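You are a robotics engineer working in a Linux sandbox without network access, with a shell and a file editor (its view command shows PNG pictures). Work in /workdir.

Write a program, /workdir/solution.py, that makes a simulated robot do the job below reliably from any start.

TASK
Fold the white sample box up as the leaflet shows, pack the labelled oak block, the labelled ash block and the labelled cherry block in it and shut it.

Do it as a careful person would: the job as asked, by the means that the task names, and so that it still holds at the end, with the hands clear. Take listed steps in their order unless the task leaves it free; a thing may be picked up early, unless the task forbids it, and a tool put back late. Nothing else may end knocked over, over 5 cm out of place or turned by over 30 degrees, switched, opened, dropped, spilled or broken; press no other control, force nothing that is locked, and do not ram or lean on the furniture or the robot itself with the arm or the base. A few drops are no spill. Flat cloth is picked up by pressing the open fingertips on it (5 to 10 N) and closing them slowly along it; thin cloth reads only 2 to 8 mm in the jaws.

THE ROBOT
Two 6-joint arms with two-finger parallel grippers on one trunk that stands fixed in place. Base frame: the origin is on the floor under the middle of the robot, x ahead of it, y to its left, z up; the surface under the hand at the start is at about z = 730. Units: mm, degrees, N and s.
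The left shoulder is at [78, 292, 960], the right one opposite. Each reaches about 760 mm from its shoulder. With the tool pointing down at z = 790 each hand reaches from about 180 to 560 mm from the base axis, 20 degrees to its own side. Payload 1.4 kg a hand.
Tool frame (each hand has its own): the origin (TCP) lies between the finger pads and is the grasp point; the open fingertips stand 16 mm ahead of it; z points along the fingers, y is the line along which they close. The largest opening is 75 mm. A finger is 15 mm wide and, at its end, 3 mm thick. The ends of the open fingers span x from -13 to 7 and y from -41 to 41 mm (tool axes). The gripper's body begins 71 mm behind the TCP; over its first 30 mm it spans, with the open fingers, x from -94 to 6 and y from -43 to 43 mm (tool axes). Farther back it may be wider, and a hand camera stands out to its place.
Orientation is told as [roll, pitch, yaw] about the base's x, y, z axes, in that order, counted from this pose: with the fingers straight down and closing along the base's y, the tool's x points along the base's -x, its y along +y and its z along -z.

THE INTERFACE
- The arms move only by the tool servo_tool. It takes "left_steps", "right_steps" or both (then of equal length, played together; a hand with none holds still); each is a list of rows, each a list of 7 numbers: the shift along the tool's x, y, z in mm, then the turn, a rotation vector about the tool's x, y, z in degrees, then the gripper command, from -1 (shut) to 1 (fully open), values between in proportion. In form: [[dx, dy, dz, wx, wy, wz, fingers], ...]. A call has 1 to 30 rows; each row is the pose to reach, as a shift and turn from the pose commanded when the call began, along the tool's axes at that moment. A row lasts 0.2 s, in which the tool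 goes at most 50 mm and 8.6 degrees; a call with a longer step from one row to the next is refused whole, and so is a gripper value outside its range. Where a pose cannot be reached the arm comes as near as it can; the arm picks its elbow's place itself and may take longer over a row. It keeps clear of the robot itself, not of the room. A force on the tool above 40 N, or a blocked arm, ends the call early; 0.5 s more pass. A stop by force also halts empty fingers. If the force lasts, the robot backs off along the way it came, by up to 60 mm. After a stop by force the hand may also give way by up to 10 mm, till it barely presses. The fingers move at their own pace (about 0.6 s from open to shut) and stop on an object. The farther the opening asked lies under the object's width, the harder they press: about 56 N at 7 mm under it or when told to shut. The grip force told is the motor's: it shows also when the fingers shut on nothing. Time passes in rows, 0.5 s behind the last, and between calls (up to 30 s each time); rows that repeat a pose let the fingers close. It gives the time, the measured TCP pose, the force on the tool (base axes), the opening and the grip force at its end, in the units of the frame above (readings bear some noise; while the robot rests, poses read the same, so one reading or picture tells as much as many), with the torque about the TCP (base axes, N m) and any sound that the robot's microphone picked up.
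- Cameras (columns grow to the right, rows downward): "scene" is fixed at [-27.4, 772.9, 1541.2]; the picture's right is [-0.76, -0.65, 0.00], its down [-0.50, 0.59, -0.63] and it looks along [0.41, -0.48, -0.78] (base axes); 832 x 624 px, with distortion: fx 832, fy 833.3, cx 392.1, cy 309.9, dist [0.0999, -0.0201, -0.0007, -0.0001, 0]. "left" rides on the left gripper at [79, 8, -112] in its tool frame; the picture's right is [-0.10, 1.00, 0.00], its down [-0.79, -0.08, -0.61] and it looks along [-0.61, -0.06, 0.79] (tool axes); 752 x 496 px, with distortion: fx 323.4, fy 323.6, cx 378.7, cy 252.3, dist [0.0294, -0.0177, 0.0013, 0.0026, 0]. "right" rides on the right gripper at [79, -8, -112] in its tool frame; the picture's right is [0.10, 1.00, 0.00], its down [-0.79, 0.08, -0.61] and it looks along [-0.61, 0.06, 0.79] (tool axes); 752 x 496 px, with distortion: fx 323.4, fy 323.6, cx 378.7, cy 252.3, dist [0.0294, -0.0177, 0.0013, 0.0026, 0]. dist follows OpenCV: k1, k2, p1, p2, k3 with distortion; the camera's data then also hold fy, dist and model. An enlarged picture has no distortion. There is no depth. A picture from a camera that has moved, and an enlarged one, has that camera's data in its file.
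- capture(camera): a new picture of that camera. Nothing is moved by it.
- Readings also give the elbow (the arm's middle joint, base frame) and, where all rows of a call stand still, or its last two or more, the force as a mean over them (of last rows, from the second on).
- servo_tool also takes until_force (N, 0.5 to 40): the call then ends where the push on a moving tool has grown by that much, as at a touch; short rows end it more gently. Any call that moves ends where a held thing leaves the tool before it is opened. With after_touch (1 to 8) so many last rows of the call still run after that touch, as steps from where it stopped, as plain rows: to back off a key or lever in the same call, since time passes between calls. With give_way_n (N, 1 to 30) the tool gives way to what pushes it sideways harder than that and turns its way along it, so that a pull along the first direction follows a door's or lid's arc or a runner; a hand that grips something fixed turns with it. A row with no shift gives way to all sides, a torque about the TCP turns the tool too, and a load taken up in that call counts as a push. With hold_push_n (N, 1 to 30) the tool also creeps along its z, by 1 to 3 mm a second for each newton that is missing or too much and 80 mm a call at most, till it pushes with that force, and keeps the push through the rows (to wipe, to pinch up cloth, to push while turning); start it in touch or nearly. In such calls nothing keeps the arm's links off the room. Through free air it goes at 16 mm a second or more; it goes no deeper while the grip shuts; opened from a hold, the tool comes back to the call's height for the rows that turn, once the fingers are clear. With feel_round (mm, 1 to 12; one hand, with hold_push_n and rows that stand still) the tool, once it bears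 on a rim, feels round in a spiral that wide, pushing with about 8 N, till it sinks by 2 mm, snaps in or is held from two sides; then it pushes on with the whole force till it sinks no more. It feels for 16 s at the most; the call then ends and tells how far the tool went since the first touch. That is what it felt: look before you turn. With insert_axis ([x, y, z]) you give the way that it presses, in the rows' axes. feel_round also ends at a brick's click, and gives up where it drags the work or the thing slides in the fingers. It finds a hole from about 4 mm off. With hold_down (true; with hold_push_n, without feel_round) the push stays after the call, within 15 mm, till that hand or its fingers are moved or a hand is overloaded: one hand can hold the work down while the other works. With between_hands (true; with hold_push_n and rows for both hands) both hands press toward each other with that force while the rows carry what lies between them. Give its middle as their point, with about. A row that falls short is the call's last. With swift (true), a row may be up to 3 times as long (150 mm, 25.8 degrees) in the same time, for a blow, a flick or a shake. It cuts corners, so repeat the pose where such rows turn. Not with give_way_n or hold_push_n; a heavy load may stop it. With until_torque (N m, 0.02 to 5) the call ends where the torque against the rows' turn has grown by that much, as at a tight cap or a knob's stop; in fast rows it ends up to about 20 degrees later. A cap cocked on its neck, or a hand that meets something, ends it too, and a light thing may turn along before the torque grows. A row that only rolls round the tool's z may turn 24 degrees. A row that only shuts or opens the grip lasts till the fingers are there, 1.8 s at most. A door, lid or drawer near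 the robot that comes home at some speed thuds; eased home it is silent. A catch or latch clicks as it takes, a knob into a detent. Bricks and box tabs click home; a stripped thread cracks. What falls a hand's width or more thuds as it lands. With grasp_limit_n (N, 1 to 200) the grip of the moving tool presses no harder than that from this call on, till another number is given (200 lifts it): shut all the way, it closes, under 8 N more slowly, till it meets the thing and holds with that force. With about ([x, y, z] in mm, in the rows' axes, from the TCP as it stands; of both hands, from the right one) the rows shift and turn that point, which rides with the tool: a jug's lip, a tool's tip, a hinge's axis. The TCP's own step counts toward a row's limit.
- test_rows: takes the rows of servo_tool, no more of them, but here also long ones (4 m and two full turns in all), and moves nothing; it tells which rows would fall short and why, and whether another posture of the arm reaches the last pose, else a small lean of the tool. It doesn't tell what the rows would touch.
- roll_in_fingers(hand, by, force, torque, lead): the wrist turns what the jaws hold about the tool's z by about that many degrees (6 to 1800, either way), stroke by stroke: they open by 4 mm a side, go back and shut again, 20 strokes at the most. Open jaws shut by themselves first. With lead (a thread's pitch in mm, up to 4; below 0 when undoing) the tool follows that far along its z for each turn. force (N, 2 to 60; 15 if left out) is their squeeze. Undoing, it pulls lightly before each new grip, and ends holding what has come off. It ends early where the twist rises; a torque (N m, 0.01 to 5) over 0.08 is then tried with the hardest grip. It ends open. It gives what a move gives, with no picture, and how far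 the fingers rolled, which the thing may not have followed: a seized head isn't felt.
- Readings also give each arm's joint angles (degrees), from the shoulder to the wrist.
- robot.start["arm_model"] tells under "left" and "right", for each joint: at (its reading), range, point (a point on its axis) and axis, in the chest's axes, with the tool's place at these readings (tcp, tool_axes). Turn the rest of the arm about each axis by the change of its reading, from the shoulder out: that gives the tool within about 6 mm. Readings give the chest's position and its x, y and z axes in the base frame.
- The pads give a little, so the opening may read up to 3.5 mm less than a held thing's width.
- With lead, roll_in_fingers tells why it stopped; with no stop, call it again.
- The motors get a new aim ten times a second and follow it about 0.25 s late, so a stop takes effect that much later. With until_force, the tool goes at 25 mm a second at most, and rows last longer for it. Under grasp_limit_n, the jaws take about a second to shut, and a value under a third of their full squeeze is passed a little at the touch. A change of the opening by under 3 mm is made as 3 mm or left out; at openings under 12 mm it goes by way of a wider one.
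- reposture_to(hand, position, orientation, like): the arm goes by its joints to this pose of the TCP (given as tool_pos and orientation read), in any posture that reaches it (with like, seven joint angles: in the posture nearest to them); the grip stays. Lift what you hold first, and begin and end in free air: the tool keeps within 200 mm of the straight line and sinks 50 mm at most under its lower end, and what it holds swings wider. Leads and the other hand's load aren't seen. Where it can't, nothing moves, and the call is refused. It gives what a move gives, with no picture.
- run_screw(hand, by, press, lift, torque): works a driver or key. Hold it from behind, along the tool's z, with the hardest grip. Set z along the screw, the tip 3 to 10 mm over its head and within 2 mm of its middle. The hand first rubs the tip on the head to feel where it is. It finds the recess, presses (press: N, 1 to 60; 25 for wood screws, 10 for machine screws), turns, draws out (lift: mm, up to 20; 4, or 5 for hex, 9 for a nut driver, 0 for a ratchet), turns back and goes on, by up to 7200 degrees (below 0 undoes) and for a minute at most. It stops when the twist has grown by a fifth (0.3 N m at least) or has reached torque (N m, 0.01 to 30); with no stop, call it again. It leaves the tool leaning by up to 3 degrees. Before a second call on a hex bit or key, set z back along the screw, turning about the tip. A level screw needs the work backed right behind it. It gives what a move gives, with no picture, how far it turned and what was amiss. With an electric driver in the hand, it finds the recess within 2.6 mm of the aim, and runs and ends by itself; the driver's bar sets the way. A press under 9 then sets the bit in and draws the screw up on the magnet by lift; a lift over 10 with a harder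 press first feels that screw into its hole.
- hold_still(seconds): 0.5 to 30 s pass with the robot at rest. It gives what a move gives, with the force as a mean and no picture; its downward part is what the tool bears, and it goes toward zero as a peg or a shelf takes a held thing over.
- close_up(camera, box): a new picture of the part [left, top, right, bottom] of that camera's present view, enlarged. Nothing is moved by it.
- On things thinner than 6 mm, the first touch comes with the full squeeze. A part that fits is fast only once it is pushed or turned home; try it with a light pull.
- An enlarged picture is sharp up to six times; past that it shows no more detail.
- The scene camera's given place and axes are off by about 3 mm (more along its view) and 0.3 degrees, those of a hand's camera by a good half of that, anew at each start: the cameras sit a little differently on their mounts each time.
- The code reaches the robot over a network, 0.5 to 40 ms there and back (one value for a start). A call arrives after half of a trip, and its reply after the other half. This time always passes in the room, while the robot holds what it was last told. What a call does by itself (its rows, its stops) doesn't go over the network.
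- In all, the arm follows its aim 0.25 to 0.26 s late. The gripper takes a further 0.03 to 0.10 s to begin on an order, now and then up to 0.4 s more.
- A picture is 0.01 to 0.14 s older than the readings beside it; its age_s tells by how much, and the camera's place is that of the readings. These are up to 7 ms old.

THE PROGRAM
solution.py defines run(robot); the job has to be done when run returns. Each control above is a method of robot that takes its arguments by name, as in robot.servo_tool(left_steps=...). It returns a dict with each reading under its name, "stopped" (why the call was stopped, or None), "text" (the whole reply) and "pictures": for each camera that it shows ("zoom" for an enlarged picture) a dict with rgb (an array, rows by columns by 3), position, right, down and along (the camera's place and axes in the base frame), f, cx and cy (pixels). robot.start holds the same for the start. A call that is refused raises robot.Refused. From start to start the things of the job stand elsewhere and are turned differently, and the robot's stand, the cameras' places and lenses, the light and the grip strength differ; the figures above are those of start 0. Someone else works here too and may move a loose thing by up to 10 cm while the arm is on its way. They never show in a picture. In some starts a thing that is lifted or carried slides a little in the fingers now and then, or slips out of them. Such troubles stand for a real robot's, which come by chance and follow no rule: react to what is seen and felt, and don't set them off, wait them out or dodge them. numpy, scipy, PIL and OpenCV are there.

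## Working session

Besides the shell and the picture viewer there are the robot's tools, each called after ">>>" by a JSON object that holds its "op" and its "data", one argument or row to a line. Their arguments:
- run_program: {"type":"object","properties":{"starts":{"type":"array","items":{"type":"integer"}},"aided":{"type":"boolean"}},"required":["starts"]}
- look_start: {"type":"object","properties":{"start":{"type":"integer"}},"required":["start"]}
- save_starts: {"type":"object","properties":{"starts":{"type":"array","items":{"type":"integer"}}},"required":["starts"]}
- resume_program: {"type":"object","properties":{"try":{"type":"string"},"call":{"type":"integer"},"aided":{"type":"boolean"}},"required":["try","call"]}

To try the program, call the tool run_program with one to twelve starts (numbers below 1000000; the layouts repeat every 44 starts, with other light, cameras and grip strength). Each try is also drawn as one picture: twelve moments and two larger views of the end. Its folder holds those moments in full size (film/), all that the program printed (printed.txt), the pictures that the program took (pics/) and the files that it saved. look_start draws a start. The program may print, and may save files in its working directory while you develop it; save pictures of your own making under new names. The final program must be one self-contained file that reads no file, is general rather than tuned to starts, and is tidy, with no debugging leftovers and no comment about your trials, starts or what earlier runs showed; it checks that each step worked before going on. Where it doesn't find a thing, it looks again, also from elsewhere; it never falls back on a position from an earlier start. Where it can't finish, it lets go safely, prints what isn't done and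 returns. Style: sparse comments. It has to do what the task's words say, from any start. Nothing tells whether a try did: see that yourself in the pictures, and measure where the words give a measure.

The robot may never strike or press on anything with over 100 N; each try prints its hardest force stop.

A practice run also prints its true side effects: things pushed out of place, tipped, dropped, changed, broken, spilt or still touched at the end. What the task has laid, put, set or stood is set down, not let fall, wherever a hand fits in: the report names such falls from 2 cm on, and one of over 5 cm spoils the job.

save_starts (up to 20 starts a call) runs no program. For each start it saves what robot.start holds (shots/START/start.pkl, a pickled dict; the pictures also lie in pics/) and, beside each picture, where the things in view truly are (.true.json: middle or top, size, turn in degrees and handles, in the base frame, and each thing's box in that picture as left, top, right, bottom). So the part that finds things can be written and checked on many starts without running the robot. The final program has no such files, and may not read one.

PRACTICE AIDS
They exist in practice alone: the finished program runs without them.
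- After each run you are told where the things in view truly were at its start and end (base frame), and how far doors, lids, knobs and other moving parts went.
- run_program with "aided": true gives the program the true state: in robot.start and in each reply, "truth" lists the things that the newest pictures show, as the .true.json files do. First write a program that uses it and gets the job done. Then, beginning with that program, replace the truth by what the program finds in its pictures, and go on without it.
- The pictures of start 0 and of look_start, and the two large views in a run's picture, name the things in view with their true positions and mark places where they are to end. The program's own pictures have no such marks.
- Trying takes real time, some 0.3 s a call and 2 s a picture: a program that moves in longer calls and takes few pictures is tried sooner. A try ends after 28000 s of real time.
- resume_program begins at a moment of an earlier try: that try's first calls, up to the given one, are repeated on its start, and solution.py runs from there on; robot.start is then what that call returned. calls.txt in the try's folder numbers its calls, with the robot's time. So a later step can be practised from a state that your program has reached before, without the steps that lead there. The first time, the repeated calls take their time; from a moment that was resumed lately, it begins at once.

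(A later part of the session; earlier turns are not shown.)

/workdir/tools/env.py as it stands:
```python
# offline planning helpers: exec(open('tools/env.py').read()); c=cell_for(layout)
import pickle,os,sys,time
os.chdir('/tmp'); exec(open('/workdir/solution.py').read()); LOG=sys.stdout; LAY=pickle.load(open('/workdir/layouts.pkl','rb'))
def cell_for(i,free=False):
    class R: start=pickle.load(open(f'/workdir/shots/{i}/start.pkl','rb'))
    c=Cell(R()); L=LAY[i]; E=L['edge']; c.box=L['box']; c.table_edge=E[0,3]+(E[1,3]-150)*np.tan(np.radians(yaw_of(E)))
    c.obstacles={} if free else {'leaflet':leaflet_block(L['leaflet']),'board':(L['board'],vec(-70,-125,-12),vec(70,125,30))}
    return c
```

```bash
cd /workdir; cat src/see.py; ls tools exp runs | tr '\n' ' '; nproc; free -g
```

```text
# ---------------------------------------------------------------- seeing

# Points on edges, the way along each (the face lies to its left), and what they belong to.
Edges = namedtuple('Edges', 'points along owner cut')


def edges_of(outline, owner=0, creases=(), spacing=7.0, hole=False):
    a = np.array(outline, float)
    b = np.roll(a, -1, 0)
    sense = np.sign(np.sum(a[:, 0] * b[:, 1] - a[:, 1] * b[:, 0])) * (-1 if hole else 1)
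    rows = []
    for i, (p, q) in enumerate(zip(a, b)):
        count = int(np.linalg.norm(q - p) / spacing)
        rows += [((*(p + (q - p) * (k + 1) / (count + 1)), 0), (*(sense * unit(q - p)), 0), owner, i not in creases)
                 for k in range(count)]
    return rows


def gathered(rows):
    return Edges(*map(np.array, zip(*rows)))


def picked(table, index):
    return type(table)(*(column[index] for column in table))


def panel_map():
    plan = np.full((560, 320), -1, np.int16)
    for i, panel in enumerate(PANELS.values()):
        cv2.fillPoly(plan, [np.round((np.array(panel[3]) + (160, 200)) * 16).astype(np.int32)], i, shift=4)
    return plan


BLOOM = 0.25  # pixels by which white spreads
NAMES = list(PANELS)
PANEL_MAP = panel_map()
BLANK_EDGES = gathered([row for i, panel in enumerate(PANELS.values()) for row in edges_of(panel[3], i, panel[4])]
                       + [row for slot in SLOTS for row in edges_of(slot, hole=True)])
CARRIES = np.array([[name in family(crease) for crease in CREASES] for name in NAMES])


def box_edges(box, angles, eye, names=NAMES):
    """The edges of these panels at which white card meets something else, as seen from the eye."""
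    frames = box @ np.array(list(panel_frames(angles).values()))
    points, along, owner, cut = picked(BLANK_EDGES, np.isin(BLANK_EDGES.owner, [NAMES.index(name) for name in names]))
    R, p = frames[:, :3, :3], frames[:, :3, 3]
    eyes = np.einsum('ki,kij->kj', eye - p, R)
    facing = np.sign(eyes[owner, 2:] - CARD / 2)
    out = np.cross(along, UP)
    probes, points = points + 2.5 * out + UP * CARD / 2, points + UP * (1 + facing) * CARD / 2
    sight = eyes[owner] - points
    distance = np.linalg.norm(sight, axis=1)
    stripe = cut & ((sight * out).sum(1) > 0.22 * distance)
    points, along, probes = (np.einsum('nij,nj->ni', R[owner], x) for x in (points, along * facing, probes))
    rays = (probes + p[owner] - eye) @ R
    with np.errstate(all='ignore'):
        share = (CARD / 2 - eyes[:, 2:]) / rays[..., 2]
        hits = np.nan_to_num(eyes[:, None, :2] + share[..., None] * rays[..., :2] + (160.5, 200.5)).clip(0, (319, 559)).astype(int)
    index = np.arange(len(NAMES))[:, None]
    met = (PANEL_MAP[hits[..., 1], hits[..., 0]] == index) & (index != owner) & (share > 0)
    hidden = (met & (share < 1 - 2 / distance)).any(0)
    return picked(Edges(points + p[owner], along, owner, cut), ~hidden & (stripe | ~met.any(0)))


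class View:
    """A picture, with the distance from each pixel to the nearest white edge of each direction."""
    BINS = 12

    def __init__(self, cell, name, picture):
        self.cell, self.name, self.arm, self.slip = cell, name, cell.arms.get(name), np.zeros(6)
        self.f, self.centre = vec(picture['f'], picture.get('fy', picture['f'])), vec(picture['cx'], picture['cy'])
        self.rgb, self.mount = np.ascontiguousarray(picture['rgb']), camera_pose(picture)
        self.size = vec(*self.rgb.shape[1::-1])
        if picture.get('dist') is not None:
            K = np.r_[np.c_[np.diag(self.f), self.centre], [UP]]
            maps = cv2.initUndistortRectifyMap(K, np.array(picture['dist']), None, K, self.rgb.shape[1::-1], cv2.CV_32F)
            self.rgb = cv2.remap(self.rgb, *maps, cv2.INTER_CUBIC, borderMode=cv2.BORDER_REPLICATE)
        if self.arm:
            self.q = self.arm.kin.inverse((self.mount @ inv(self.arm.mount))[None])[0][0]
            self.mount = self.arm.mount
        self.locate()
        logs = np.log(cv2.GaussianBlur(self.rgb.astype(np.float32), (0, 0), 0.8) + 15)
        self.white = logs[..., 2] - 0.72 * logs[..., 0]
        self.covered = self.cover()
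        self.distances = self.chamfer()

    def locate(self):
        self.carrier, self.axes, self.pivots = self.arm.kin.chain(self.q + self.arm.offset) if self.arm else (np.eye(4), 0, 0)
        error = self.cell.mount_errors[self.name] + self.slip
        self.pose = self.carrier @ T(rv(error[3:]) @ self.mount[:3, :3], self.mount[:3, 3] + error[:3])
        self.eye = self.pose[:3, 3]

    def project(self, points):
        """Pixels and depths."""
        local = (points - self.eye) @ self.pose[:3, :3]
        return local[..., :2] / np.maximum(local[..., 2:], 1) * self.f + self.centre, local[..., 2]

    def cover(self):
        mask = np.zeros(self.white.shape, np.uint8)
        for arm in self.cell.arms.values():
            centres = balls(arm, arm.pose()[None], arm.read('opening'))[0]
            for centre, radius, pixel, depth in zip(centres, RADII, *self.project(centres)):
                if depth > radius + 8 and np.abs(pixel).max() < 5000:
                    size = self.f[0] * (radius + 2 + 5 * (arm is not self.arm)) * np.linalg.norm(centre - self.eye) / depth ** 2
                    cv2.circle(mask, tuple(np.round(pixel).astype(int).tolist()), int(size), 1, -1)
        slab = np.stack(np.meshgrid(np.linspace(-150, 170, 17), np.linspace(-435, 435, 30), (810, 857)), -1).reshape(-1, 3)
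        pixels, depth = self.project(slab)
        if (depth > 30).any():
            cv2.fillConvexPoly(mask, cv2.convexHull(pixels[depth > 30].astype(np.int32)), 1)
        mask[:3], mask[-3:], mask[:, :3], mask[:, -3:] = 1, 1, 1, 1
        return mask > 0

    def chamfer(self):
        dx, dy = (cv2.Sobel(self.white, cv2.CV_32F, *order) * 125 for order in ((1, 0), (0, 1)))
        edges = cv2.Canny(dx.astype(np.int16), dy.astype(np.int16), 26, 42, L2gradient=True) > 0
        rows, columns = np.nonzero(edges & ~self.covered)
        bins = np.arctan2(dy[rows, columns], dx[rows, columns]) / (2 * np.pi) * self.BINS
        maps = np.empty((self.BINS, *edges.shape), np.uint8)
        for k in range(self.BINS):
            mine, blank = np.abs(wrap(bins - k, self.BINS)) < 0.85, np.ones(edges.shape, np.uint8)
            blank[rows[mine], columns[mine]] = 0
            maps[k] = np.minimum(4 * cv2.distanceTransform(blank, cv2.DIST_L2, 3), 255)
        return maps

    def spots(self, points, along):
        """For edge points: pixels, the way to the white side, pixels per mm, and how much each counts."""
        pixels, depth = self.project(points)
        step = self.project(points + along)[0] - pixels
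        length = np.linalg.norm(step, axis=-1) + 1e-9
        x, y = np.moveaxis((pixels + 0.5).clip(0, self.size - 1).astype(int), -1, 0)
        seen = (depth > 25) & ~self.covered[y, x]
        return pixels, step[..., ::-1] * (1, -1) / length[..., None], self.f[0] / np.maximum(depth, 25), seen * np.minimum(length * 1.4, 1)

    def evidence(self, points, along, slack):
        """How well the picture bears each edge point out, give or take `slack` mm, and how much it counts."""
        pixels, inward, scale, weight = self.spots(points, along)
        x, y = np.moveaxis((pixels + 0.5).clip(0, self.size - 1).astype(int), -1, 0)
        k = np.round(np.arctan2(inward[..., 1], inward[..., 0]) / (2 * np.pi) * self.BINS).astype(int) % self.BINS
        return np.exp(-0.5 * (self.distances[k, y, x] / 4 / np.minimum(0.7 + slack * scale, 24)) ** 2), weight

    def score(self, points, along, slack, chance=0.3):
        found, weight = self.evidence(points, along, slack)
        return ((found - chance) * weight).sum(-1)

    def misfits(self, edges, slack):
        """How far (mm) the picture's edge lies from each edge point, and how moving the point shortens that."""
        pixels, inward, scale, weight = self.spots(edges.points, edges.along)
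        reach = np.minimum(1.5 + slack * scale, 40)[:, None]
        steps = np.linspace(-1, 1, int(np.median(reach)) * 4 + 9) * 1.5 * reach

        def whiteness(shift):
            where = pixels[:, None] + (steps + shift)[..., None] * inward[:, None]
            return map_coordinates(self.white, (where[..., 1], where[..., 0]), order=1, mode='nearest')
        rise = whiteness(0.75) - whiteness(-0.75)
        peak = (rise[:, 1:-1] >= rise[:, :-2]) & (rise[:, 1:-1] > rise[:, 2:]) & (rise[:, 1:-1] > 0.045)
        merit = peak * np.minimum(rise[:, 1:-1], 0.16) * np.exp(-0.5 * (steps[:, 1:-1] / reach * 1.5) ** 2)
        i, k = np.arange(len(rise)), merit.argmax(1) + 1
        before, top, after = rise[i, k - 1], rise[i, k], rise[i, k + 1]
        shift = steps[i, k] + (steps[:, 1] - steps[:, 0]) * np.clip((after - before) / (2 * (2 * top - before - after) + 1e-9), -1, 1)
        pull = np.c_[inward, -(inward * (pixels - self.centre) / self.f).sum(1)] @ self.pose[:3, :3].T
        return (shift + BLOOM) / scale, pull, weight * peak.any(1), scale


def camera_pose(picture):
    return T(squared(np.array([picture['right'], picture['down'], picture['along']]).T), picture['position'])


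def turning(points, pull, axes, pivots):
    """How much a degree about each axis moves each point along its pull."""
    return np.radians(np.cross(points, pull) @ axes.T + pull @ np.cross(pivots, axes).T)


def search(views, edges, frame, span, turn, step):
    """The best place for a rigid thing within a span and turn of the frame; edges tells its edges from an eye."""
    xs, ys = (np.arange(-(s // step), s // step + 1) * step for s in np.broadcast_to(span, 2))
    shifts = np.stack(np.meshgrid(xs, ys, [0.0]), -1).reshape(-1, 1, 3)
    yaws = np.linspace(-turn, turn, 2 * int(np.ceil(turn * 3.5 / step)) + 1)
    scores = np.zeros((len(yaws), len(shifts)))
    for view in views:
        points, along = edges(view.eye)[:2]
        some = slice(None, None, 1 + len(points) // 90)
        for row, yaw in zip(scores, yaws):
            M = about(frame[:3, 3], UP * yaw)
            row += some.step * view.score(apply(M, points[some]) + shifts, along[some] @ M[:3, :3].T, 0.7 * step, 0.35)
    i, k = np.unravel_index(scores.argmax(), scores.shape)
    return T(p=shifts[k, 0]) @ about(frame[:3, 3], UP * yaws[i]) @ frame, scores[i, k]


SLIP = {'scene': np.repeat([0.3, 0.02], 3), 'left': np.repeat([0.8, 0.13], 3), 'right': np.repeat([0.8, 0.13], 3)}
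MOUNT = {'scene': np.repeat([6.0, 0.4], 3), 'left': np.repeat([2.5, 0.2], 3), 'right': np.repeat([2.5, 0.2], 3)}


def refine(cell, views, slacks, leeway, calibrate=False, shift=30.0, names=NAMES):
    """Fits the box's place and creases to the views, with the arms' and cameras' errors if asked; gives the doubts left."""
    place, angles = vec(*cell.box[:2, 3], yaw_of(cell.box)), vec(*(cell.angles[name] for name in CREASES))
    unknowns = {'place': (place, place.copy(), shift * vec(1, 1, 0.3)),
                'angles': (angles, angles.copy(), vec(*(leeway.get(name, 0.01) for name in CREASES)))}
    for view in views:
        unknowns[view] = view.slip, 0.0, SLIP[view.name]
        if calibrate:
            unknowns[view.name] = cell.mount_errors[view.name], 0.0, MOUNT[view.name]
            if view.arm:
                unknowns[view.arm] = view.arm.offset, 0.0, np.full(6, 1.5)
    ends = np.cumsum([len(values) for values, _, _ in unknowns.values()])
    column = {key: slice(end - len(unknowns[key][0]), end) for key, end in zip(unknowns, ends)}
    firmness = np.concatenate([spread for _, _, spread in unknowns.values()]) ** -2.0
    for slack in slacks:
        frames = panel_frames(cell.angles)
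        hinges = [(cell.box @ frames[name], *PANELS[name][1:3]) for name in CREASES]
        axes = np.array([M[:3, :2] @ axis for M, _, axis in hinges])
        pivots = np.array([apply(M, (*point, CARD / 2)) for M, point, _ in hinges])
        rows, errors, weights, noises = [], [], [], []
        for view in views:
            edges = box_edges(cell.box, cell.angles, view.eye, names)
            error, pull, weight, scale = view.misfits(edges, slack)
            J, R = np.zeros((len(error), ends[-1])), view.carrier[:3, :3]
            J[:, column['place']] = np.c_[pull[:, :2], turning(edges.points, pull, UP[None], cell.box[None, :3, 3])]
            J[:, column['angles']] = turning(edges.points, pull, axes, pivots) * CARRIES[edges.owner]
            J[:, column[view]] = -np.c_[pull @ R, turning(edges.points, pull, R.T, view.eye[None])]
            if calibrate:
                J[:, column[view.name]] = J[:, column[view]]
                if view.arm:
                    J[:, column[view.arm]] = -turning(edges.points, pull, view.axes, view.pivots)
            rows, errors, weights = rows + [J], errors + [error], weights + [weight]
            noises.append(0.4 / scale + np.where(edges.cut, 0.25, 1.5) + slack / 6)
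        J, error, weight, noise = map(np.concatenate, (rows, errors, weights, noises))
        strain = np.concatenate([middle - values for values, middle, _ in unknowns.values()]) * firmness
        change = np.zeros(ends[-1])
        for wide in (4, 2, 1.5, 1, 1):
            weighted = J.T * (0.3 * weight / (noise ** 2 + ((error - J @ change) / wide) ** 2))
            information = weighted @ J + np.diag(firmness)
            change = np.linalg.solve(information, weighted @ error + strain)
        for key, (values, _, _) in unknowns.items():
            values += change[column[key]]
        cell.box = flat_pose(*place)
        cell.angles.update(zip(CREASES, angles))
        for view in views:
            view.locate()
    return dict(zip(['x', 'y', 'yaw'] + CREASES, np.sqrt(np.diag(np.linalg.inv(information)))))


def support(cell, views, names=NAMES):
    """How many edge points of these panels the views bear out, and which share that is of those in sight."""
    found = total = 0.0
    for view in views:
        edges = box_edges(cell.box, cell.angles, view.eye, names)
        evidence, weight = view.evidence(edges.points, edges.along, np.where(edges.cut, 1.0, 2.5))
        found, total = found + evidence @ weight, total + weight.sum()
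    return found, found / (total + 1e-6)


def register(cell, views, view):
    """Adds a view of the flat blank to those from which the arms' and cameras' errors are learnt."""
    view.locate()
    seen, score = search([view], lambda eye: box_edges(cell.box, cell.angles, eye), cell.box, 54, 10, 9)
    if score < 15:
        return
    back, R = cell.box @ inv(seen), view.carrier[:3, :3]
    view.slip[:] = np.r_[(apply(back, view.eye) - view.eye) @ R, turn_of(back[:3, :3]) @ R]
    view.locate()
    views.append(view)
    refine(cell, views, (9, 7, 5, 3, 2, 1.5), {}, True)
    if support(cell, [view])[1] < 0.6:
        views.pop().slip[:] = 0
        refine(cell, views, (7, 5, 3, 2, 1.5), {}, True)


def bent(name, angle):
    """The wall top is too narrow to be told from the inner wall, so the two share one bend."""
    top = float(np.clip(0.8 * (angle - 8), 0, 87))
    return {'top': top, 'inner': angle - top} if name == 'inner' else {name: angle}


def bend_of(angles, name):
    return angles[name] + (angles['top'] if name == 'inner' else 0)


def scan(cell, views, angles, name, loose):
    """The angles of this crease, and of those beyond it, that the views bear out best."""
    def score(trial):
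        return sum(view.score(*box_edges(cell.box, trial, view.eye, names)[:2], 2.0) for view in views)
    names = [other for other in NAMES if not any(other in family(crease) for crease in loose if crease in family(name)[1:])]
    now, options = bend_of(angles, name), [angles]
    if name in loose:
        low, high = (-90, 140) if 'ear' in name else (0, 190) if name == 'inner' else (-25, 140) if name == 'lid' else (0, 140)
        trials = np.arange(low, high, 1.5 if name == 'lid' else 3.0)
        options = [{**angles, **bent(name, angle)} for angle in trials]
        scores = np.r_[-np.inf, [score(option) for option in options] - 0.03 * np.abs(trials - now), -np.inf]
        peaks = np.flatnonzero((scores[1:-1] >= scores[:-2]) & (scores[1:-1] > scores[2:]) & (scores[1:-1] > scores.max() - 6))
        options = [options[i] for i in sorted(peaks, key=lambda i: -scores[i + 1])[:3]]
        options += [{**angles, name: angle} for angle in (0.0, 20.0, 90.0) if name == 'back']
    for child in family(name)[1:]:
        if child != 'top' and PANELS[child][0] in (name, 'top'):
            options = [scan(cell, views, option, child, loose) for option in options]
    names = NAMES
    return max(options, key=score) if len(options) > 1 else options[0]


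def locate(cell, views, names=NAMES):
    """Finds the box by these panels: near its last place or, if the views don't bear that out, farther off."""
    def edges(eye):
        return box_edges(cell.box, cell.angles, eye, names)
    last = cell.box
    near, score = cell.box, _ = search(views, edges, last, 20, 6, 4)
    refine(cell, views, (4, 2.5), {}, names=names)
    if support(cell, views, names)[1] < 0.72:
        far, rival = search(views, edges, search(views, edges, last, 130, 40, 10)[0], 12, 4, 4)
        cell.box = far if rival > score else near
        refine(cell, views, (4, 2.5), {}, names=names)


def track(cell, views, worked):
    """Finds the box and its creases again; those that were worked on may stand anyhow. Gives the doubts left."""
    locate(cell, views, [name for name in NAMES if not any(name in family(crease) for crease in worked)])
    loose = set(worked)
    for _ in range(2):
        for name in ('side+', 'side-', 'front', 'back'):
            cell.angles = dict(scan(cell, views, cell.angles, name, loose))
        leeway = {name: 10.0 if name in loose | {'top'} else 3.0 for name in CREASES if name not in cell.locked}
        doubts = refine(cell, views, (3, 2, 1.5), leeway)
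        amiss = {name for name in set(leeway) - {'top'} for found, share in [support(cell, views, [name])]
                 if share < 0.5 and found > 8 * share + 1e-3}
        if amiss <= loose:
            break
        loose |= amiss
    return doubts
exp: e1.py e10.py e11.py e12.py e13.py e14.py e15.py e16.py e17.py e18.py e19.py e2.py e20.py e21.py e22.py e23.py e24.py e25.py e26.py e27.py e28.py e29.py e3.py e30.py e31.py e32.py e33.py e34.py e35.py e4.py e40.py e41.py e5.py e6.py e7.py e8.py e9.py fold_with_flat_hook.py fold_with_ridge_press.py lib.py  runs: 004_start0 005_start0 006_start0 007_start0 008_start0 009_start0 010_start0 011_start0 012_start0 013_start0 014_start0 015_start0 016_start0 017_start0 018_start0 019_start0 020_start0 021_start0 022_start0 023_start0 024_start0 025_start0 026_start0 027_start0 028_start0 029_start0 030_start0 031_start0 032_start0 033_start0 034_start0 035_start0 036_start0 037_start0 038_start0 039_start0 040_start0 041_start0 042_start0 043_start0 044_start0 045_start0 046_start0 047_start0 048_start0 049_start0 050_start0 051_start0 052_start0 053_start0 054_start0 055_start0 056_start0 057_start0 058_start0 059_start1 059_start2 059_start3 059_start4 059_start5 059_start6 060_start0 061_start0 062_start0 063_start0 064_start0 065_start0 066_start0 067_start0 068_start0 069_start0 070_start0 071_start0 071_start12 071_start17 072_start0 072_start12 072_start17 072_start3 073_start0 073_start12 073_start17 073_start3 074_start0 074_start1 074_start12 074_start17 075_start1 076_start0 076_start1 076_start12 076_start17 076_start2 076_start4 077_start2 078_start2 079_start2 080_start2 081_start2 082_start0 083_start0 084_start2 085_start14 085_start16 085_start19 085_start23 085_start3 085_start30 085_start35 085_start41 085_start5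 085_start7 085_start8 085_start9 086_start5 087_start5 088_start5  tools: blockset.py brief.py cal1.py cal2.py drift.py dry.sh env.py fake.py fakepack.py fakes.sh id1.py jl.py lag.py last.sh lead.py maps.py mk.sh mont.py noise.py pics.py pinches.py pr.sh probe.py probe2.py rect.py rollsim.py rows.py summ.py tips.py top.py v0.py 2
               total        used        free      shared  buff/cache   available
Mem:               3           0           3           0           0           3
Swap:              0           0           0
```

```bash
cd /workdir; cat tools/pinches.py | head -50; python3 tools/pinches.py 085 Nip | head -70; cat tools/blockset.py | head -40
```

```text
# python3 tools/pinches.py RUN [kind] : one line per Pinch/Nip stroke
import sys,re,glob,pickle,numpy as np
TN={'side+':'right side','side-':'left side','wing+':'right lid wing','wing-':'left lid wing','tuck':'lid flap','inner':'inner wall'}
kind=sys.argv[2] if len(sys.argv)>2 else 'Pinch'
rows=[]
for d in sorted(glob.glob(f'/workdir/runs/{sys.argv[1]}_start*')):
    L=pickle.load(open(d+'/log.pkl','rb')); txt=open(d+'/log.txt').read().split('\n'); byn={r['n']:r for r in L}
    def truth(n,name,step):
        while n in byn:
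            T={t['name']:t for t in byn[n].get('truth') or []}
            if byn[n]['kind'].startswith(('close_up',)) and 'white sample box '+TN[name] in T and 'white sample box' in T:
                return T['white sample box '+TN[name]]['now'],np.array(T['white sample box']['centre'][:2])
            n+=step
        return np.nan,np.zeros(2)
    for i,l in enumerate(txt):
        m=re.match(r'(\d+) DO (\w+) (\S+) (\w+) \[(.*?)\]',l)
        if not m or m[2]!=kind: continue
        n=int(m[1]); a0,b0=truth(n,m[3],-1); a1,b1=truth(n+1,m[3],1); s=''
        for k in txt[i+1:i+9]:
            if ' check ' in k: break
            t=re.match(r'(\d+) +(shut|top|over) g (\S+) (\S+) \[(.*?)\] \[(.*?)\]',k)
            if t:
                F=byn[int(t[1])-(t[2]!='shut')].get(m[4]+'_force',[0,0,0])
                s+=' %s %4.1f G%4.1f in%4.0f Fz%3.0f'%(t[2],float(t[3]),float(t[4]),float(t[6].split()[0]),F[2])
            if 'TROUBLE' in k: s+=' T'
        rows.append((m[3][:4],'%s %-5s %s f%2d s%3d %3.0f>%3.0f mv%3.0f%s'%(d.split('start')[1].rjust(2),m[3],m[4][0],float(m[5].split(',')[1]),float(m[5].split(',')[0]),a0,a1,np.linalg.norm(b1-b0),s)))
for r in sorted(rows,key=lambda r:r[0]): print(r[1])
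14 side- l f-1 s-60  12> 60 mv  7 over  2.1 G54.1 in -18 Fz  2
14 side+ l f 1 s-60  11> 59 mv  1 over  2.1 G53.6 in -20 Fz  2
16 side- l f 1 s 30  12> 60 mv  4 over  1.9 G54.7 in -19 Fz  2
16 side+ l f-1 s 60 nan> 83 mv470 over  1.9 G55.6 in -24 Fz  3
19 side+ l f-1 s  0  11> 60 mv 11 over  2.0 G60.3 in -17 Fz  0
19 side- l f 1 s 30  12> 60 mv  6 over  2.0 G60.0 in -17 Fz  3
23 side- l f 1 s-60  12> 56 mv 10 over  3.6 G15.5 in -18 Fz  2
23 side+ l f-1 s 60  18> 22 mv 17 over  0.0 G39.1 in -17 Fz -2
23 side+ l f-1 s 60  22> 59 mv  2 over  3.2 G 8.5 in -12 Fz  2
 3 side+ l f-1 s  0  12> 60 mv  6 over  2.1 G50.6 in -19 Fz  1
 3 side- l f 1 s 60  16> 59 mv  5 over  2.4 G20.7 in -18 Fz  2
30 side+ l f-1 s  0  12> 60 mv  4 over  2.1 G53.4 in -19 Fz  1
30 side- l f 1 s 60  15> 60 mv  1 over  2.1 G54.3 in -18 Fz  3
35 side+ l f-1 s-60  10> 60 mv  1 over  1.9 G53.8 in -14 Fz  3
35 side- l f 1 s 60  14> 60 mv  4 over  2.0 G57.9 in -16 Fz  2
41 side- l f 1 s 30  15> 60 mv  4 over  1.9 G53.7 in -18 Fz  2
41 side+ l f-1 s 30  10> 59 mv 21 over  1.9 G54.0 in -18 Fz  2
 5 side- l f 1 s  0  12> 41 mv 22 over  8.4 G13.4 in -21 Fz  3
 5 side- l f 1 s  0  41> 58 mv  8 over  3.4 G 7.1 in -10 Fz  2
 5 side+ l f-1 s 60  13> 60 mv  3 over  1.9 G51.7 in -16 Fz -0
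 7 side+ l f-1 s  0  12> 13 mv 15 over  0.0 G36.7 in -15 Fz -2
 7 side+ l f 1 s 30  13> 60 mv  8 over  2.2 G50.9 in -16 Fz  0
 7 side- l f-1 s-60  12> 60 mv  5 over  2.2 G50.7 in -18 Fz  3
 8 side+ l f-1 s  0   0> 60 mv  6 over  2.2 G50.9 in -20 Fz -0
 8 side- l f 1 s 60  17> 23 mv 12 over  0.0 G39.3 in -13 Fz  2
 8 side- l f 1 s 60  23> 60 mv  6 over  2.2 G22.4 in -15 Fz  2
 9 side- l f-1 s-30  12> 13 mv  7 over  0.0 G40.7 in -17 Fz  1
 9 side- l f-1 s  0  13> 42 mv 27 over  7.9 G15.3 in -24 Fz  2
 9 side- r f-1 s 30  42> 60 mv  2 over  2.2 G53.1 in  -9 Fz  1
 9 side+ r f 1 s-60  10> 60 mv  3 over  2.2 G52.9 in -16 Fz  0
19 tuck  l f-1 s  0  11> 61 mv  2 over  1.9 G60.3 in -14 Fz  1
 7 tuck  l f-1 s  0   0>102 mv 20 over  0.0 G39.5 in -13 Fz -2
 7 tuck  l f-1 s  0   0>102 mv 20 over  2.2 G51.5 in -12 Fz -2
 9 tuck  l f-1 s  0   0> 45 mv 19 over  6.8 G12.0 in -16 Fz  2
 9 tuck  l f-1 s  0  45> 59 mv  5 over  2.9 G10.6 in  -8 Fz  2
19 wing+ l f-1 s-30  10> 11 mv  4 over  0.0 G27.6 in -13 Fz -2
19 wing+ l f-1 s-30  11> 12 mv  4 over  0.0 G 8.3 in -14 Fz -2
19 wing+ l f-1 s-30  12> 11 mv  4 over  0.0 G 6.1 in -13 Fz -2
19 wing+ l f-1 s-30  11> 60 mv  3 over  2.0 G52.2 in -16 Fz  2
19 wing- l f-1 s  0  16> 61 mv  4 over  2.0 G60.1 in -12 Fz  3
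35 wing+ l f-1 s  0  12> 13 mv  4 over  0.0 G14.7 in -13 Fz -1
35 wing+ l f-1 s-30  13> 12 mv  6 over  0.0 G14.7 in -13 Fz -2
35 wing+ l f-1 s-30  12> 12 mv  8 over  0.0 G23.6 in -14 Fz -2
35 wing+ l f 1 s 30  12> 13 mv  4 over  0.0 G 0.2 in -15 Fz -2
35 wing+ l f-1 s  0  13> 12 mv  5 over  0.0 G23.9 in -16 Fz -2
 7 wing+ l f-1 s-30  17> 28 mv 10 over  0.0 G39.6 in -14 Fz -2
 7 wing+ l f-1 s-30  28> 60 mv  8 over  2.5 G19.4 in -12 Fz -1
 7 wing- l f-1 s-30  13> 59 mv  4 over  2.2 G51.0 in -17 Fz  4
 9 wing+ l f-1 s  0  13> 19 mv  9 over  0.0 G40.8 in -14 Fz -2
 9 wing+ l f-1 s  0  19> 60 mv  3 over  2.2 G53.1 in -14 Fz -1
 9 wing- l f 1 s 30  20> 32 mv  4 T
 9 wing- l f-1 s  0  20> 60 mv 12 over  2.2 G52.9 in -19 Fz  6
# offline: rebuilds the views in which blocks were looked for: exec(...); for run,p,cell,view,truth in block_views('085')
import glob,json,types
exec(open('/workdir/tools/env.py').read())
from PIL import Image
def block_views(RUN,most=99):
    for d in sorted(glob.glob(f'/workdir/runs/{RUN}_start*')):
        L=pickle.load(open(d+'/log.pkl','rb')); st=pickle.load(open(d+'/ck.pkl','rb'))['start']
        fs=sorted((f for f in glob.glob(d+'/pics/*.png') if not f.split('/')[-1].startswith('000')),key=lambda f:int(f.split('/')[-1].split('_')[0]))
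        ps=sorted({int(m) for m in re.findall(r'blocks p(\d+)',open(d+'/log.txt').read())})[:most]
        c=Cell(types.SimpleNamespace(start=st)); last=None; blocks={}
        for r in L:
            if 'left_opening' in r and not r['kind'].startswith(('capture','close')): last=r
            if r['kind'].startswith(('capture','close')):
                for t in r.get('truth') or []:
                    if 'block' in t['name']: blocks[t['name'][9:-6]]=t
            if r['kind']=='capture right' and r['pic'] in ps:
                c.reply=last; c.mount_errors=r['mount']
                for h,a in c.arms.items(): a.offset=r['arms'][h]['offset']
                f=fs[r['pic']-1]; P=json.load(open(f[:-3]+'json')); P['rgb']=np.array(Image.open(f).convert('RGB'))
                yield d.split('/')[-1],r['pic'],c,View(c,'right',P),dict(blocks)
```

```bash
cd /workdir; python3 tools/pinches.py 085 Pinch | head -130
```

```text
14 side- l f-1 s-60   0>  0 mv  4 shut 67.2 G11.4 in -14 Fz 21 top  0.0 G32.3 in -13 Fz 16
14 side- l f 1 s-60   0>  8 mv  2 shut 65.9 G14.6 in -14 Fz 21 top  0.8 G 0.2 in -12 Fz 15
14 side- l f 1 s-60   8> 10 mv  9 shut 65.7 G15.1 in -14 Fz 21 top 44.1 G14.6 in  -6 Fz 20
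14 side- l f 1 s-60  10> 12 mv  8 shut 66.8 G 9.2 in -15 Fz 22 top 44.1 G14.9 in  -6 Fz 18
14 side+ l f 1 s-60   1>  8 mv  3 shut 63.0 G14.3 in -19 Fz 18 top  3.8 G 0.2 in -16 Fz 19
14 side+ l f 1 s-60   8> 10 mv  7 shut 58.6 G 8.0 in -16 Fz 18 top  9.9 G 0.2 in -13 Fz 18
14 side+ l f 1 s-60  10> 11 mv  8 shut 60.5 G15.2 in -18 Fz 18 top 44.1 G14.5 in -17 Fz 16
16 side- l f 1 s 60   0>  5 mv  2 shut 64.0 G15.3 in -16 Fz 20 top  0.0 G40.4 in -11 Fz 19
16 side- l f 1 s 60   5> 12 mv  3 shut 60.2 G10.7 in -13 Fz 20 top  0.0 G25.7 in  -5 Fz 16
16 side+ l f-1 s 60 nan> 83 mv470 shut 65.0 G14.9 in -18 Fz 17 top  0.0 G 0.1 in -13 Fz 17
16 side+ l f-1 s 60 nan> 83 mv470 shut 64.6 G 9.7 in -19 Fz 18 top 44.2 G16.5 in -13 Fz 18
19 side+ l f-1 s  0   0>  0 mv  3 shut 64.2 G 7.9 in -18 Fz 18 top  0.0 G40.1 in -11 Fz 14
19 side+ l f-1 s 30   0>  0 mv  3 shut 62.8 G10.0 in -17 Fz 17 top  0.0 G33.2 in -10 Fz 15
19 side+ l f-1 s-30   0>  5 mv  2 shut 62.7 G13.9 in -17 Fz 18 top  0.0 G12.6 in -10 Fz 15
19 side+ l f-1 s-30   5>  5 mv  1 shut 66.8 G 8.5 in -19 Fz 16 top  0.0 G40.1 in -12 Fz 15
19 side+ l f-1 s 60   5> 10 mv  4 shut 62.7 G10.9 in -17 Fz 18 top  0.0 G10.0 in -11 Fz 14
19 side+ l f-1 s 60  10> 10 mv 12 shut 64.7 G 8.1 in -19 Fz 15 top 44.3 G13.4 in -13 Fz 15
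19 side+ l f-1 s  0  10> 11 mv  9 shut 61.9 G 8.1 in -17 Fz 17 top 44.4 G15.9 in -12 Fz 16
19 side+ l f-1 s-60  11> 60 mv 11 shut 64.8 G 7.9 in -19 Fz 17 top 44.4 G15.6 in -13 Fz 16
19 side- l f 1 s 60   0>  0 mv  3 shut 65.3 G 9.8 in -15 Fz 20 top  0.0 G42.8 in  -9 Fz 16
19 side- l f 1 s 60   0>  0 mv  1 shut 65.8 G10.9 in -15 Fz 21 top  0.0 G40.0 in  -8 Fz 17
19 side- r f 1 s 60   0>  0 mv  4 shut 65.2 G15.2 in -10 Fz 21 top  0.4 G 0.0 in -11 Fz 16
19 side- l f 1 s 30   0>  4 mv  2 shut 66.9 G15.7 in -18 Fz 21 top  0.0 G40.2 in -12 Fz 16
19 side- l f 1 s 30   4>  6 mv  3 shut 65.7 G 7.5 in -16 Fz 21 top  0.0 G 0.1 in  -7 Fz 17
19 side- r f 1 s 60   6>  5 mv  2 shut 63.6 G17.1 in -11 Fz 21 top  0.0 G33.3 in  -5 Fz 17
19 side- l f 1 s 30   5>  8 mv  1 shut 65.4 G15.6 in -16 Fz 21 top 13.3 G 0.0 in -10 Fz 15
19 side- l f 1 s 30   8> 12 mv  4 shut 66.0 G 7.4 in -16 Fz 19 top 50.8 G 7.7 in  -8 Fz 19
23 side- l f 1 s  0   0> 12 mv  1 shut 68.0 G13.6 in -18 Fz 22 top 64.0 G 9.8 in -19 Fz 21
23 side+ l f-1 s 60 nan> 10 mv492 shut 63.8 G 7.8 in -18 Fz 17 top 60.8 G 8.4 in -22 Fz 18
23 side+ l f-1 s 60  10> 18 mv  1 shut 63.8 G12.1 in -18 Fz 17 top 58.4 G 8.5 in -22 Fz 17
 3 side+ l f-1 s  0 nan> 12 mv413 shut 66.6 G14.0 in -18 Fz 17 top  0.0 G 0.1 in -14 Fz 17
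 3 side+ l f-1 s  0 nan> 12 mv413 shut 65.9 G10.1 in -18 Fz 17 top 44.7 G12.1 in -15 Fz 14
 3 side- l f 1 s 60   0> 10 mv  1 shut 61.6 G 8.9 in -14 Fz 21 top 58.7 G10.2 in -15 Fz 22
 3 side- l f 1 s 60  10> 16 mv  2 shut 61.5 G10.5 in -14 Fz 21 top 57.8 G 7.6 in -16 Fz 21
30 side+ l f-1 s  0   0> 10 mv  1 shut 68.8 G13.1 in -19 Fz 17 top  0.0 G 0.0 in  -9 Fz 16
30 side+ l f-1 s  0  10> 12 mv 14 shut 68.6 G13.4 in -19 Fz 18 top 44.6 G 8.2 in -10 Fz 15
30 side- l f 1 s 60   1> 10 mv  3 shut 59.7 G13.7 in -12 Fz 16 top 57.2 G 9.2 in -15 Fz 21
30 side- l f 1 s 60  10> 15 mv  2 shut 60.0 G11.8 in -12 Fz 22 top 56.2 G 9.8 in -15 Fz 20
35 side+ l f-1 s  0   0>  6 mv  3 shut 65.8 G15.1 in -17 Fz 18 top  0.0 G44.5 in  -9 Fz 13
35 side+ l f-1 s  0   0>  6 mv  3 shut 68.2 G12.8 in -18 Fz 17 top  0.0 G 0.3 in  -7 Fz 13
35 side+ l f-1 s  0   6>  7 mv  3 shut 66.5 G13.8 in -18 Fz 16 top  0.0 G44.5 in -10 Fz 13
35 side+ l f-1 s 30   7>  7 mv 11 shut 63.6 G11.0 in -16 Fz 16 top  0.0 G37.3 in  -4 Fz 12
35 side+ l f-1 s-30   7>  7 mv  9 shut 66.5 G 9.7 in -19 Fz 16 top  0.0 G44.0 in  -7 Fz 13
35 side+ l f-1 s-30   7>  7 mv  9 shut 62.2 G 7.8 in -15 Fz 16 top 44.7 G 8.2 in  -8 Fz 14
35 side+ l f-1 s  0   7>  9 mv  6 shut 67.2 G14.9 in -19 Fz 18 top  0.0 G 0.0 in -10 Fz 12
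35 side+ l f-1 s-60   9>  9 mv  9 shut 67.2 G 8.9 in -18 Fz 16 top 44.5 G12.2 in -10 Fz 16
35 side+ l f-1 s-30   9>  9 mv  9 shut 65.8 G 8.1 in -18 Fz 18 top 44.5 G12.7 in  -8 Fz 14
35 side+ l f-1 s-60   9>  9 mv  9 shut 67.8 G 9.1 in -20 Fz 18 top 45.1 G 8.4 in -10 Fz 15
35 side+ r f 1 s-60   9> 10 mv 10 shut 62.2 G 7.3 in -16 Fz 18 top 44.9 G 9.9 in  -9 Fz 15
35 side- l f 1 s 60   0>  9 mv  1 shut 63.4 G10.7 in -16 Fz 20 top 58.7 G 9.4 in -17 Fz 21
35 side- l f 1 s 60   9> 11 mv  2 shut 59.8 G10.4 in -12 Fz 19 top 10.0 G 0.1 in  -2 Fz 18
35 side- l f 1 s 60  11> 14 mv  4 shut 61.4 G 8.3 in -14 Fz 20 top 44.5 G 8.9 in  -4 Fz 18
41 side- l f 1 s 60   0> 10 mv  1 shut 62.7 G14.9 in -16 Fz 20 top 59.7 G 8.6 in -18 Fz 20
41 side- l f 1 s 60  10> 15 mv  1 shut 61.6 G10.5 in -16 Fz 20 top 52.8 G 9.0 in -14 Fz 21
41 side+ l f-1 s 60   1> 10 mv 43 shut 65.7 G11.0 in -17 Fz 17 top  0.0 G26.3 in -11 Fz 15
41 side+ l f-1 s 60   1> 10 mv 43 shut 65.0 G10.3 in -17 Fz 17 top 43.7 G14.5 in -10 Fz 16
41 side+ l f-1 s 60  10> 59 mv 21 shut 63.8 G 9.1 in -16 Fz 18 top 44.8 G 8.3 in -12 Fz 17
 5 side- l f 1 s  0   0> 12 mv  1 shut 67.6 G14.6 in -17 Fz 21 top 63.2 G 8.7 in -18 Fz 21
 5 side+ l f-1 s 60   1>  9 mv  2 shut 61.1 G14.1 in -16 Fz 16 top 54.6 G 8.0 in -18 Fz 18
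 5 side+ l f-1 s 60   9> 13 mv 11 shut 62.9 G11.4 in -18 Fz 17 top 45.0 G11.6 in -15 Fz 15
 7 side+ l f-1 s  0   0>  4 mv  2 shut 67.0 G13.5 in -17 Fz 17 top  0.4 G 0.0 in -14 Fz 17
 7 side+ l f-1 s  0   4>  9 mv  2 shut 65.5 G11.2 in -16 Fz 18 top  0.0 G27.3 in -13 Fz 16
 7 side+ l f-1 s  0   9> 12 mv 12 shut 66.2 G10.2 in -18 Fz 17 top 44.3 G14.2 in -11 Fz 14
 7 side- l f-1 s-60   0> 12 mv  1 shut 65.2 G13.5 in -16 Fz 21 top 62.3 G 9.0 in -19 Fz 22
 8 side+ l f-1 s  0   0> 60 mv  6 shut 65.9 G13.9 in -16 Fz 17 top 63.3 G 8.3 in -23 Fz 17
 8 side- l f 1 s 60   0> 10 mv  0 shut 62.9 G12.9 in -15 Fz 21 top 60.7 G10.0 in -17 Fz 22
 8 side- l f 1 s 60  10> 17 mv  2 shut 62.2 G13.3 in -15 Fz 21 top 56.6 G 9.2 in -15 Fz 21
 9 side- l f-1 s-30 nan> 12 mv389 shut 68.4 G14.3 in -16 Fz 22 top 64.4 G 9.1 in -18 Fz 22
 9 side+ r f 1 s-60   1>  7 mv  1 shut 67.3 G 9.2 in -20 Fz 18 top  0.0 G 0.0 in -14 Fz 14
 9 side+ r f 1 s-60   7>  9 mv  6 shut 68.8 G10.4 in -22 Fz 17 top  4.0 G 0.1 in -14 Fz 16
 9 side+ r f 1 s-60   9> 10 mv  8 shut 68.4 G 9.5 in -22 Fz 16 top  0.0 G40.5 in -11 Fz 14
19 tuck  l f-1 s  0   0> 11 mv 15 shut 65.8 G15.4 in -26 Fz 17 top  0.0 G 4.7 in -20 Fz 13
19 tuck  l f-1 s  0   0> 11 mv 15 shut 65.9 G12.5 in -28 Fz 18 top 36.7 G13.0 in -14 Fz 15
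 7 tuck  l f-1 s  0   0>102 mv 20 shut 69.5 G14.9 in -28 Fz 18 top 61.9 G 7.8 in -26 Fz 17
 9 tuck  l f-1 s  0   0> 45 mv 19 shut 69.5 G11.3 in -26 Fz 16 top 59.0 G 7.9 in -22 Fz 20
19 wing+ l f-1 s  0   0>  0 mv 28 shut 58.6 G11.0 in -21 Fz 16 top  0.0 G46.0 in -19 Fz 14
19 wing+ l f-1 s-30   0>  5 mv  2 shut 59.3 G14.8 in -23 Fz 16 top  0.0 G 3.8 in -20 Fz 14
19 wing+ l f-1 s-30   5>  7 mv  1 shut 58.1 G 9.7 in -22 Fz 16 top  0.0 G28.4 in -18 Fz 14
19 wing+ l f-1 s-30   7>  7 mv 11 shut 62.4 G13.9 in -25 Fz 17 top  0.0 G34.1 in -16 Fz 11
19 wing+ l f-1 s 30   7>  6 mv 14 shut 61.1 G10.1 in -24 Fz 17 top  0.0 G24.3 in -16 Fz 10
19 wing+ l f-1 s  0   6>  8 mv  2 shut 60.3 G12.1 in -23 Fz 16 top  0.0 G 0.1 in -19 Fz 13
19 wing+ l f-1 s  0   8> 10 mv  6 shut 66.5 G12.6 in -28 Fz 16 top  0.0 G28.5 in -20 Fz 12
19 wing+ l f-1 s-30  10> 10 mv 12 shut 64.0 G10.6 in -26 Fz 16 top 36.4 G 8.6 in -16 Fz 12
19 wing- l f 1 s 30   1>  0 mv  6 shut 62.6 G10.0 in -19 Fz 23 top  0.0 G 9.6 in -14 Fz 16
19 wing- l f 1 s 30   0>  0 mv  5 shut 65.2 G13.7 in -22 Fz 23 top  0.0 G 8.4 in -15 Fz 16
19 wing- l f-1 s  0   0>  0 mv  3 shut 65.1 G16.5 in -21 Fz 24 top  0.0 G45.7 in -18 Fz 15
19 wing- l f-1 s-30   0>  0 mv  3 shut 62.5 G16.1 in -18 Fz 22 top  0.0 G 0.0 in -14 Fz 16
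19 wing- l f 1 s  0   0>  0 mv  5 shut 64.0 G17.3 in -19 Fz 22 top  0.0 G29.4 in -14 Fz 14
19 wing- l f 1 s 30   0>  0 mv  5 shut 66.6 G17.2 in -22 Fz 23 top  0.4 G 0.1 in -16 Fz 14
19 wing- l f-1 s-30   0>  8 mv  3 shut 64.3 G16.6 in -22 Fz 20 top  0.0 G32.0 in -12 Fz 16
19 wing- l f-1 s-30   8> 16 mv  1 shut 65.8 G15.3 in -23 Fz 20 top 49.7 G 7.8 in -15 Fz 18
35 wing+ l f-1 s  0   0>  1 mv  3 shut 64.1 G13.7 in -24 Fz 18 top  0.0 G29.4 in -22 Fz 15
35 wing+ l f 1 s  0   1>  8 mv  1 shut 68.2 G11.2 in -27 Fz 17 top  0.0 G19.9 in -27 Fz 16
35 wing+ l f 1 s  0   8>  8 mv  6 shut 63.9 G 9.5 in -24 Fz 17 top  0.0 G18.5 in -14 Fz 13
35 wing+ l f-1 s-30   8> 10 mv 13 shut 65.5 G15.1 in -25 Fz 17 top 36.4 G14.8 in -17 Fz 12
35 wing+ l f-1 s-30  10> 10 mv 11 shut 65.1 G14.2 in -25 Fz 16 top 36.4 G15.2 in -16 Fz 12
35 wing+ l f-1 s-30  10> 12 mv  8 shut 64.9 G 8.4 in -25 Fz 15 top  0.0 G27.7 in -14 Fz 11
 7 wing+ l f-1 s-30   0>  1 mv  1 shut 67.3 G11.9 in -25 Fz 15 top  0.0 G17.6 in -22 Fz 14
 7 wing+ l f-1 s-30   1> 11 mv  3 shut 66.6 G14.0 in -25 Fz 16 top  0.0 G 0.0 in -21 Fz 12
 7 wing+ l f-1 s-30  11> 17 mv 17 shut 67.0 G 9.8 in -26 Fz 15 top 36.4 G 8.3 in -18 Fz 11
 7 wing- l f-1 s-30   1> 13 mv  1 shut 64.4 G10.6 in -24 Fz 20 top 57.2 G 7.2 in -22 Fz 20
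 9 wing+ l f-1 s  0   1>  3 mv  2 shut 63.7 G11.6 in -24 Fz 19 top  0.0 G 0.6 in -23 Fz 18
 9 wing+ l f-1 s  0   3> 13 mv  4 shut 64.1 G 8.4 in -25 Fz 17 top 19.1 G 0.0 in -18 Fz 15
 9 wing- l f 1 s 30   1>  8 mv  2 shut 64.1 G13.3 in -23 Fz 25 top  0.0 G11.0 in -22 Fz 16
 9 wing- l f 1 s 30   8> 20 mv  0 shut 59.0 G13.2 in -19 Fz 25 top 51.8 G 7.8 in -18 Fz 21
```

```bash
cd /workdir; grep -n "== " runs/085_start19/log.txt; sed -n '/== shutting/,$p' runs/085_start19/log.txt | cut -c1-260 | head -50; for d in runs/085_start*; do echo $d $(grep "^[0-9]* ==" $d/log.txt | tail -1 | cut -c1-80) '|' $(head -c 200 $d/printed.txt); done
```

```text
1:0 == finding the things t0 cpu0 wall0
12:48 == folding the sides up t82 cpu11 wall95
162:509 == folding the ears in t945 cpu40 wall971
219:722 == raising the front wall t1306 cpu69 wall1404
245:791 == locking the front wall t1445 cpu112 wall1731
324:1064 == folding the lid's flaps t1965 cpu432 wall3322
511:1652 == packing the blocks t3032 cpu474 wall4354
542:1749 == shutting the lid t3175 cpu480 wall4465
1749 == shutting the lid t3175 cpu480 wall4465
1749 -- ck
1749 -- ck
1749 DO Lift  left [1.0, 8.0] score 8 hold [  0.  -83.2] [ 0.  0. -1.] -5.0 at [331. 135. -19.]
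1755   glance p481 [-1.6  0.1  0.3] sup 88 0.75
1761   glance p483 [ 1.6  0.8 -0.4] sup 132 0.81
1766    wing g 2.6 14.2 
1768    up g 2.7 14.3 p484 top=78 inner=102 back=80 wing+=82 lid=4
1778 check p487 t3224 sup 685 0.82 err [-9.6 -1.2 -0. ] back~26.5+-1.2 lid~3.3+-1.5 | top=76 back=30 wing+=60 lid=-1 
1778 -- ck
1778 DO Push  left [-1.0, -24.0] score 6 hold [ 55.  -83.2] [ 0.  0. -1.] -5.0 at [331. 133. -19.]
1784   glance p489 [ 0.4 -0.2 -0.1] sup 68 0.91
1790   glance p491 [-0.9  1.8  0.2] sup 69 0.94
1793    124 g 74.1 0.5 p492 inner=104 lid=31
1802    squeezed g 74.6 3.4 p493 back=91 wing+=92 wing-=108 box(341, 126, -17, 0)
1804    154 g 74.7 3.8 p494 wing+=94 lid=57 wing-=110 box(344, 125, -15, 0)
1806    loose g 74.1 0.3 p495 wing+=86 wing-=87 box(342, 126, -13, 0)
1810    pressed g 74.5 2.8 p496 lid=75 box(358, 106, -14, 0)
1817 check p499 t3292 sup 330 0.58 err [-30.7   2.7  -0.7] back~88.2+-0.6 lid~66.3+-1.2 wing+~54.2+-1.8 wing-~1.9+-3.5 |  BAD lid:66/76 tuck:135/94 wing+:54/87 wing-:2/88
1823 check p502 t3314 sup 1100 0.89 err [-10.6  -1.4  -0.4] back~89.8+-0.4 lid~76.5+-0.5 wing+~140.8+-9.0 wing-~85.6+-1.7 |  BAD be+:81/92 wing+:141/87 be-:103/92
1829 check p505 t3342 sup 621 0.89 err [-10.5  -0.6  -0.3] back~90.8+-0.6 lid~75.9+-0.7 |  BAD be+:83/92 wing+:141/87 be-:103/92
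1829 -- ck
1829 DO Push  left [-1.0, -24.0] score 9 hold [ 55.  -83.2] [ 0.  0. -1.] -5.0 at [347. 106. -14.]
1835   glance p507 [-0.6 -1.5  0.1] sup 98 0.87
1841   glance p509 [ 1.1  3.5 -0.1] sup 129 0.83
1844    124 g 74.0 0.0 p510 top=79 inner=100 back=86 be-=89 be+=89 lid=80 tuck=88
1853    squeezed g 74.0 0.0 p511 lid=74 box(408, 113, 1, 0)
1855    154 g 74.0 0.1 p512 lid=80
1857    loose g 74.0 0.1 p513  box(468, 98, 11, 0)
1861    pressed g 73.8 0.1 p514  box(469, 46, 11, 0)
1868 check p517 t3405 sup 22 0.05 err [-116.2   68.3  -21.9] back~112.9+-5.6 lid~44.6+-6.3 wing+~44.9+-2.2 wing-~-4.3+-6.3 |  BAD back:113/87 lid:45/78 tuck:18/88 wing+:45/87 be-:103/89 wing-:-4/88
1874 check p520 t3432 sup 624 0.55 err [-15.4  18.4  -0.5] back~114.0+-1.3 lid~50.2+-1.6 wing+~121.3+-9.6 wing-~89.1+-2.3 |  BAD back:114/87 lid:50/78 tuck:82/88 be+:82/89 wing+:121/87 be-:105/89
1880 check p523 t3454 sup 891 0.80 err [-12.2   3.1  -0.5] back~92.4+-0.6 lid~74.5+-0.6 wing+~137.8+-9.2 wing-~89.6+-7.6 |  BAD back:92/87 tuck:99/88 be+:137/89 wing+:138/87 be-:82/89
1886 check p526 t3490 sup 558 0.87 err [-11.7  -1.9  -0.5] back~86.0+-0.6 lid~79.9+-0.7 |  BAD tuck:99/88 be+:137/89 wing+:138/87 be-:102/89
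1886 -- ck
1886    searched 27 20 (array([420., 100.]), -18)
1886   carry right side- (0, 1, 0) 4 0.6
1891   glance p528 [-1.  -0.3  0. ] sup 88 0.80
1894    wall g 0.0 46.1 
1906 check p531 t3521 sup 518 0.89 err [-10.9  -1.2  -0.4] side+~102.0+-0.0 side-~90.0+-0.0 |  box(458, 65, 5, 0) BAD side+:102/88 be+:137/89 wing+:139/87 be-:102/89
1906    searched 22 20 (array([420., 100.]), -18)
1906   carry left side+ (0, 1, 0) 5 1.0
1911   glance p533 [ 4.2 -0.2  0. ] sup 107 0.88
1914    wall g 0.0 45.4 
1926 check p536 t3551 sup 477 0.90 err [-12.9   0.   -0.2] side+~90.0+-0.0 side-~93.0+-0.0 |  box(439, 66, 4, 0) BAD be+:137/89 wing+:139/87 be-:102/89
1926    searched 16 20 (array([420., 100.]), -18)
1926   carry left side- (0, -1, 30) 4 1.0
1931 TROUBLE the box has moved
1932    peek p539  box(439, 61, 7, 0)
1941 check p542 t3572 sup 542 0.86 err [-11.4  -1.2  -0.7] side+~102.0+-0.0 side-~90.0+-0.0 |  box(450, 59, 5, 0) BAD side+:102/89 be+:137/89 wing+:140/87 be-:102/89
runs/085_start14 639 == locking the front wall t1188 cpu106 wall1390 | Not done: locking the front wall, folding the lid's flaps, packing the blocks, shutting the lid (the tabs stay out of their slots).
runs/085_start16 574 == locking the front wall t1071 cpu122 wall1303 | Not done: locking the front wall, folding the lid's flaps, packing the blocks, shutting the lid (the tabs stay out of their slots).
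runs/085_start19 1749 == shutting the lid t3175 cpu480 wall4465 | Not done: shutting the lid (the arms have no room at the box).
runs/085_start23 570 == locking the front wall t932 cpu76 wall1094 | Not done: locking the front wall, folding the lid's flaps, packing the blocks, shutting the lid (the tabs stay out of their slots).
runs/085_start3 528 == locking the front wall t962 cpu114 wall1184 | Not done: locking the front wall, folding the lid's flaps, packing the blocks, shutting the lid (the tabs stay out of their slots).
runs/085_start30 493 == locking the front wall t880 cpu90 wall1048 | Not done: locking the front wall, folding the lid's flaps, packing the blocks, shutting the lid (the tabs stay out of their slots).
runs/085_start35 833 == folding the lid's flaps t1466 cpu173 wall2049 | Not done: folding the lid's flaps, packing the blocks, shutting the lid (a flap keeps springing back).
runs/085_start41 513 == locking the front wall t882 cpu82 wall1047 | Not done: locking the front wall, folding the lid's flaps, packing the blocks, shutting the lid (the tabs stay out of their slots).
runs/085_start5 455 == locking the front wall t782 cpu92 wall979 | Not done: locking the front wall, folding the lid's flaps, packing the blocks, shutting the lid (the tabs stay out of their slots).
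runs/085_start7 869 == packing the blocks t1548 cpu177 wall1979 | Not done: packing the blocks, shutting the lid (0 of the blocks are in the box).
runs/085_start8 474 == raising the front wall t841 cpu64 wall932 | Not done: raising the front wall, locking the front wall, folding the lid's flaps, packing the blocks, shutting the lid (the front wall keeps springing back).
runs/085_start9 1064 == packing the blocks t1899 cpu570 wall3635 | Not done: packing the blocks, shutting the lid (1 of the blocks are in the box).
```

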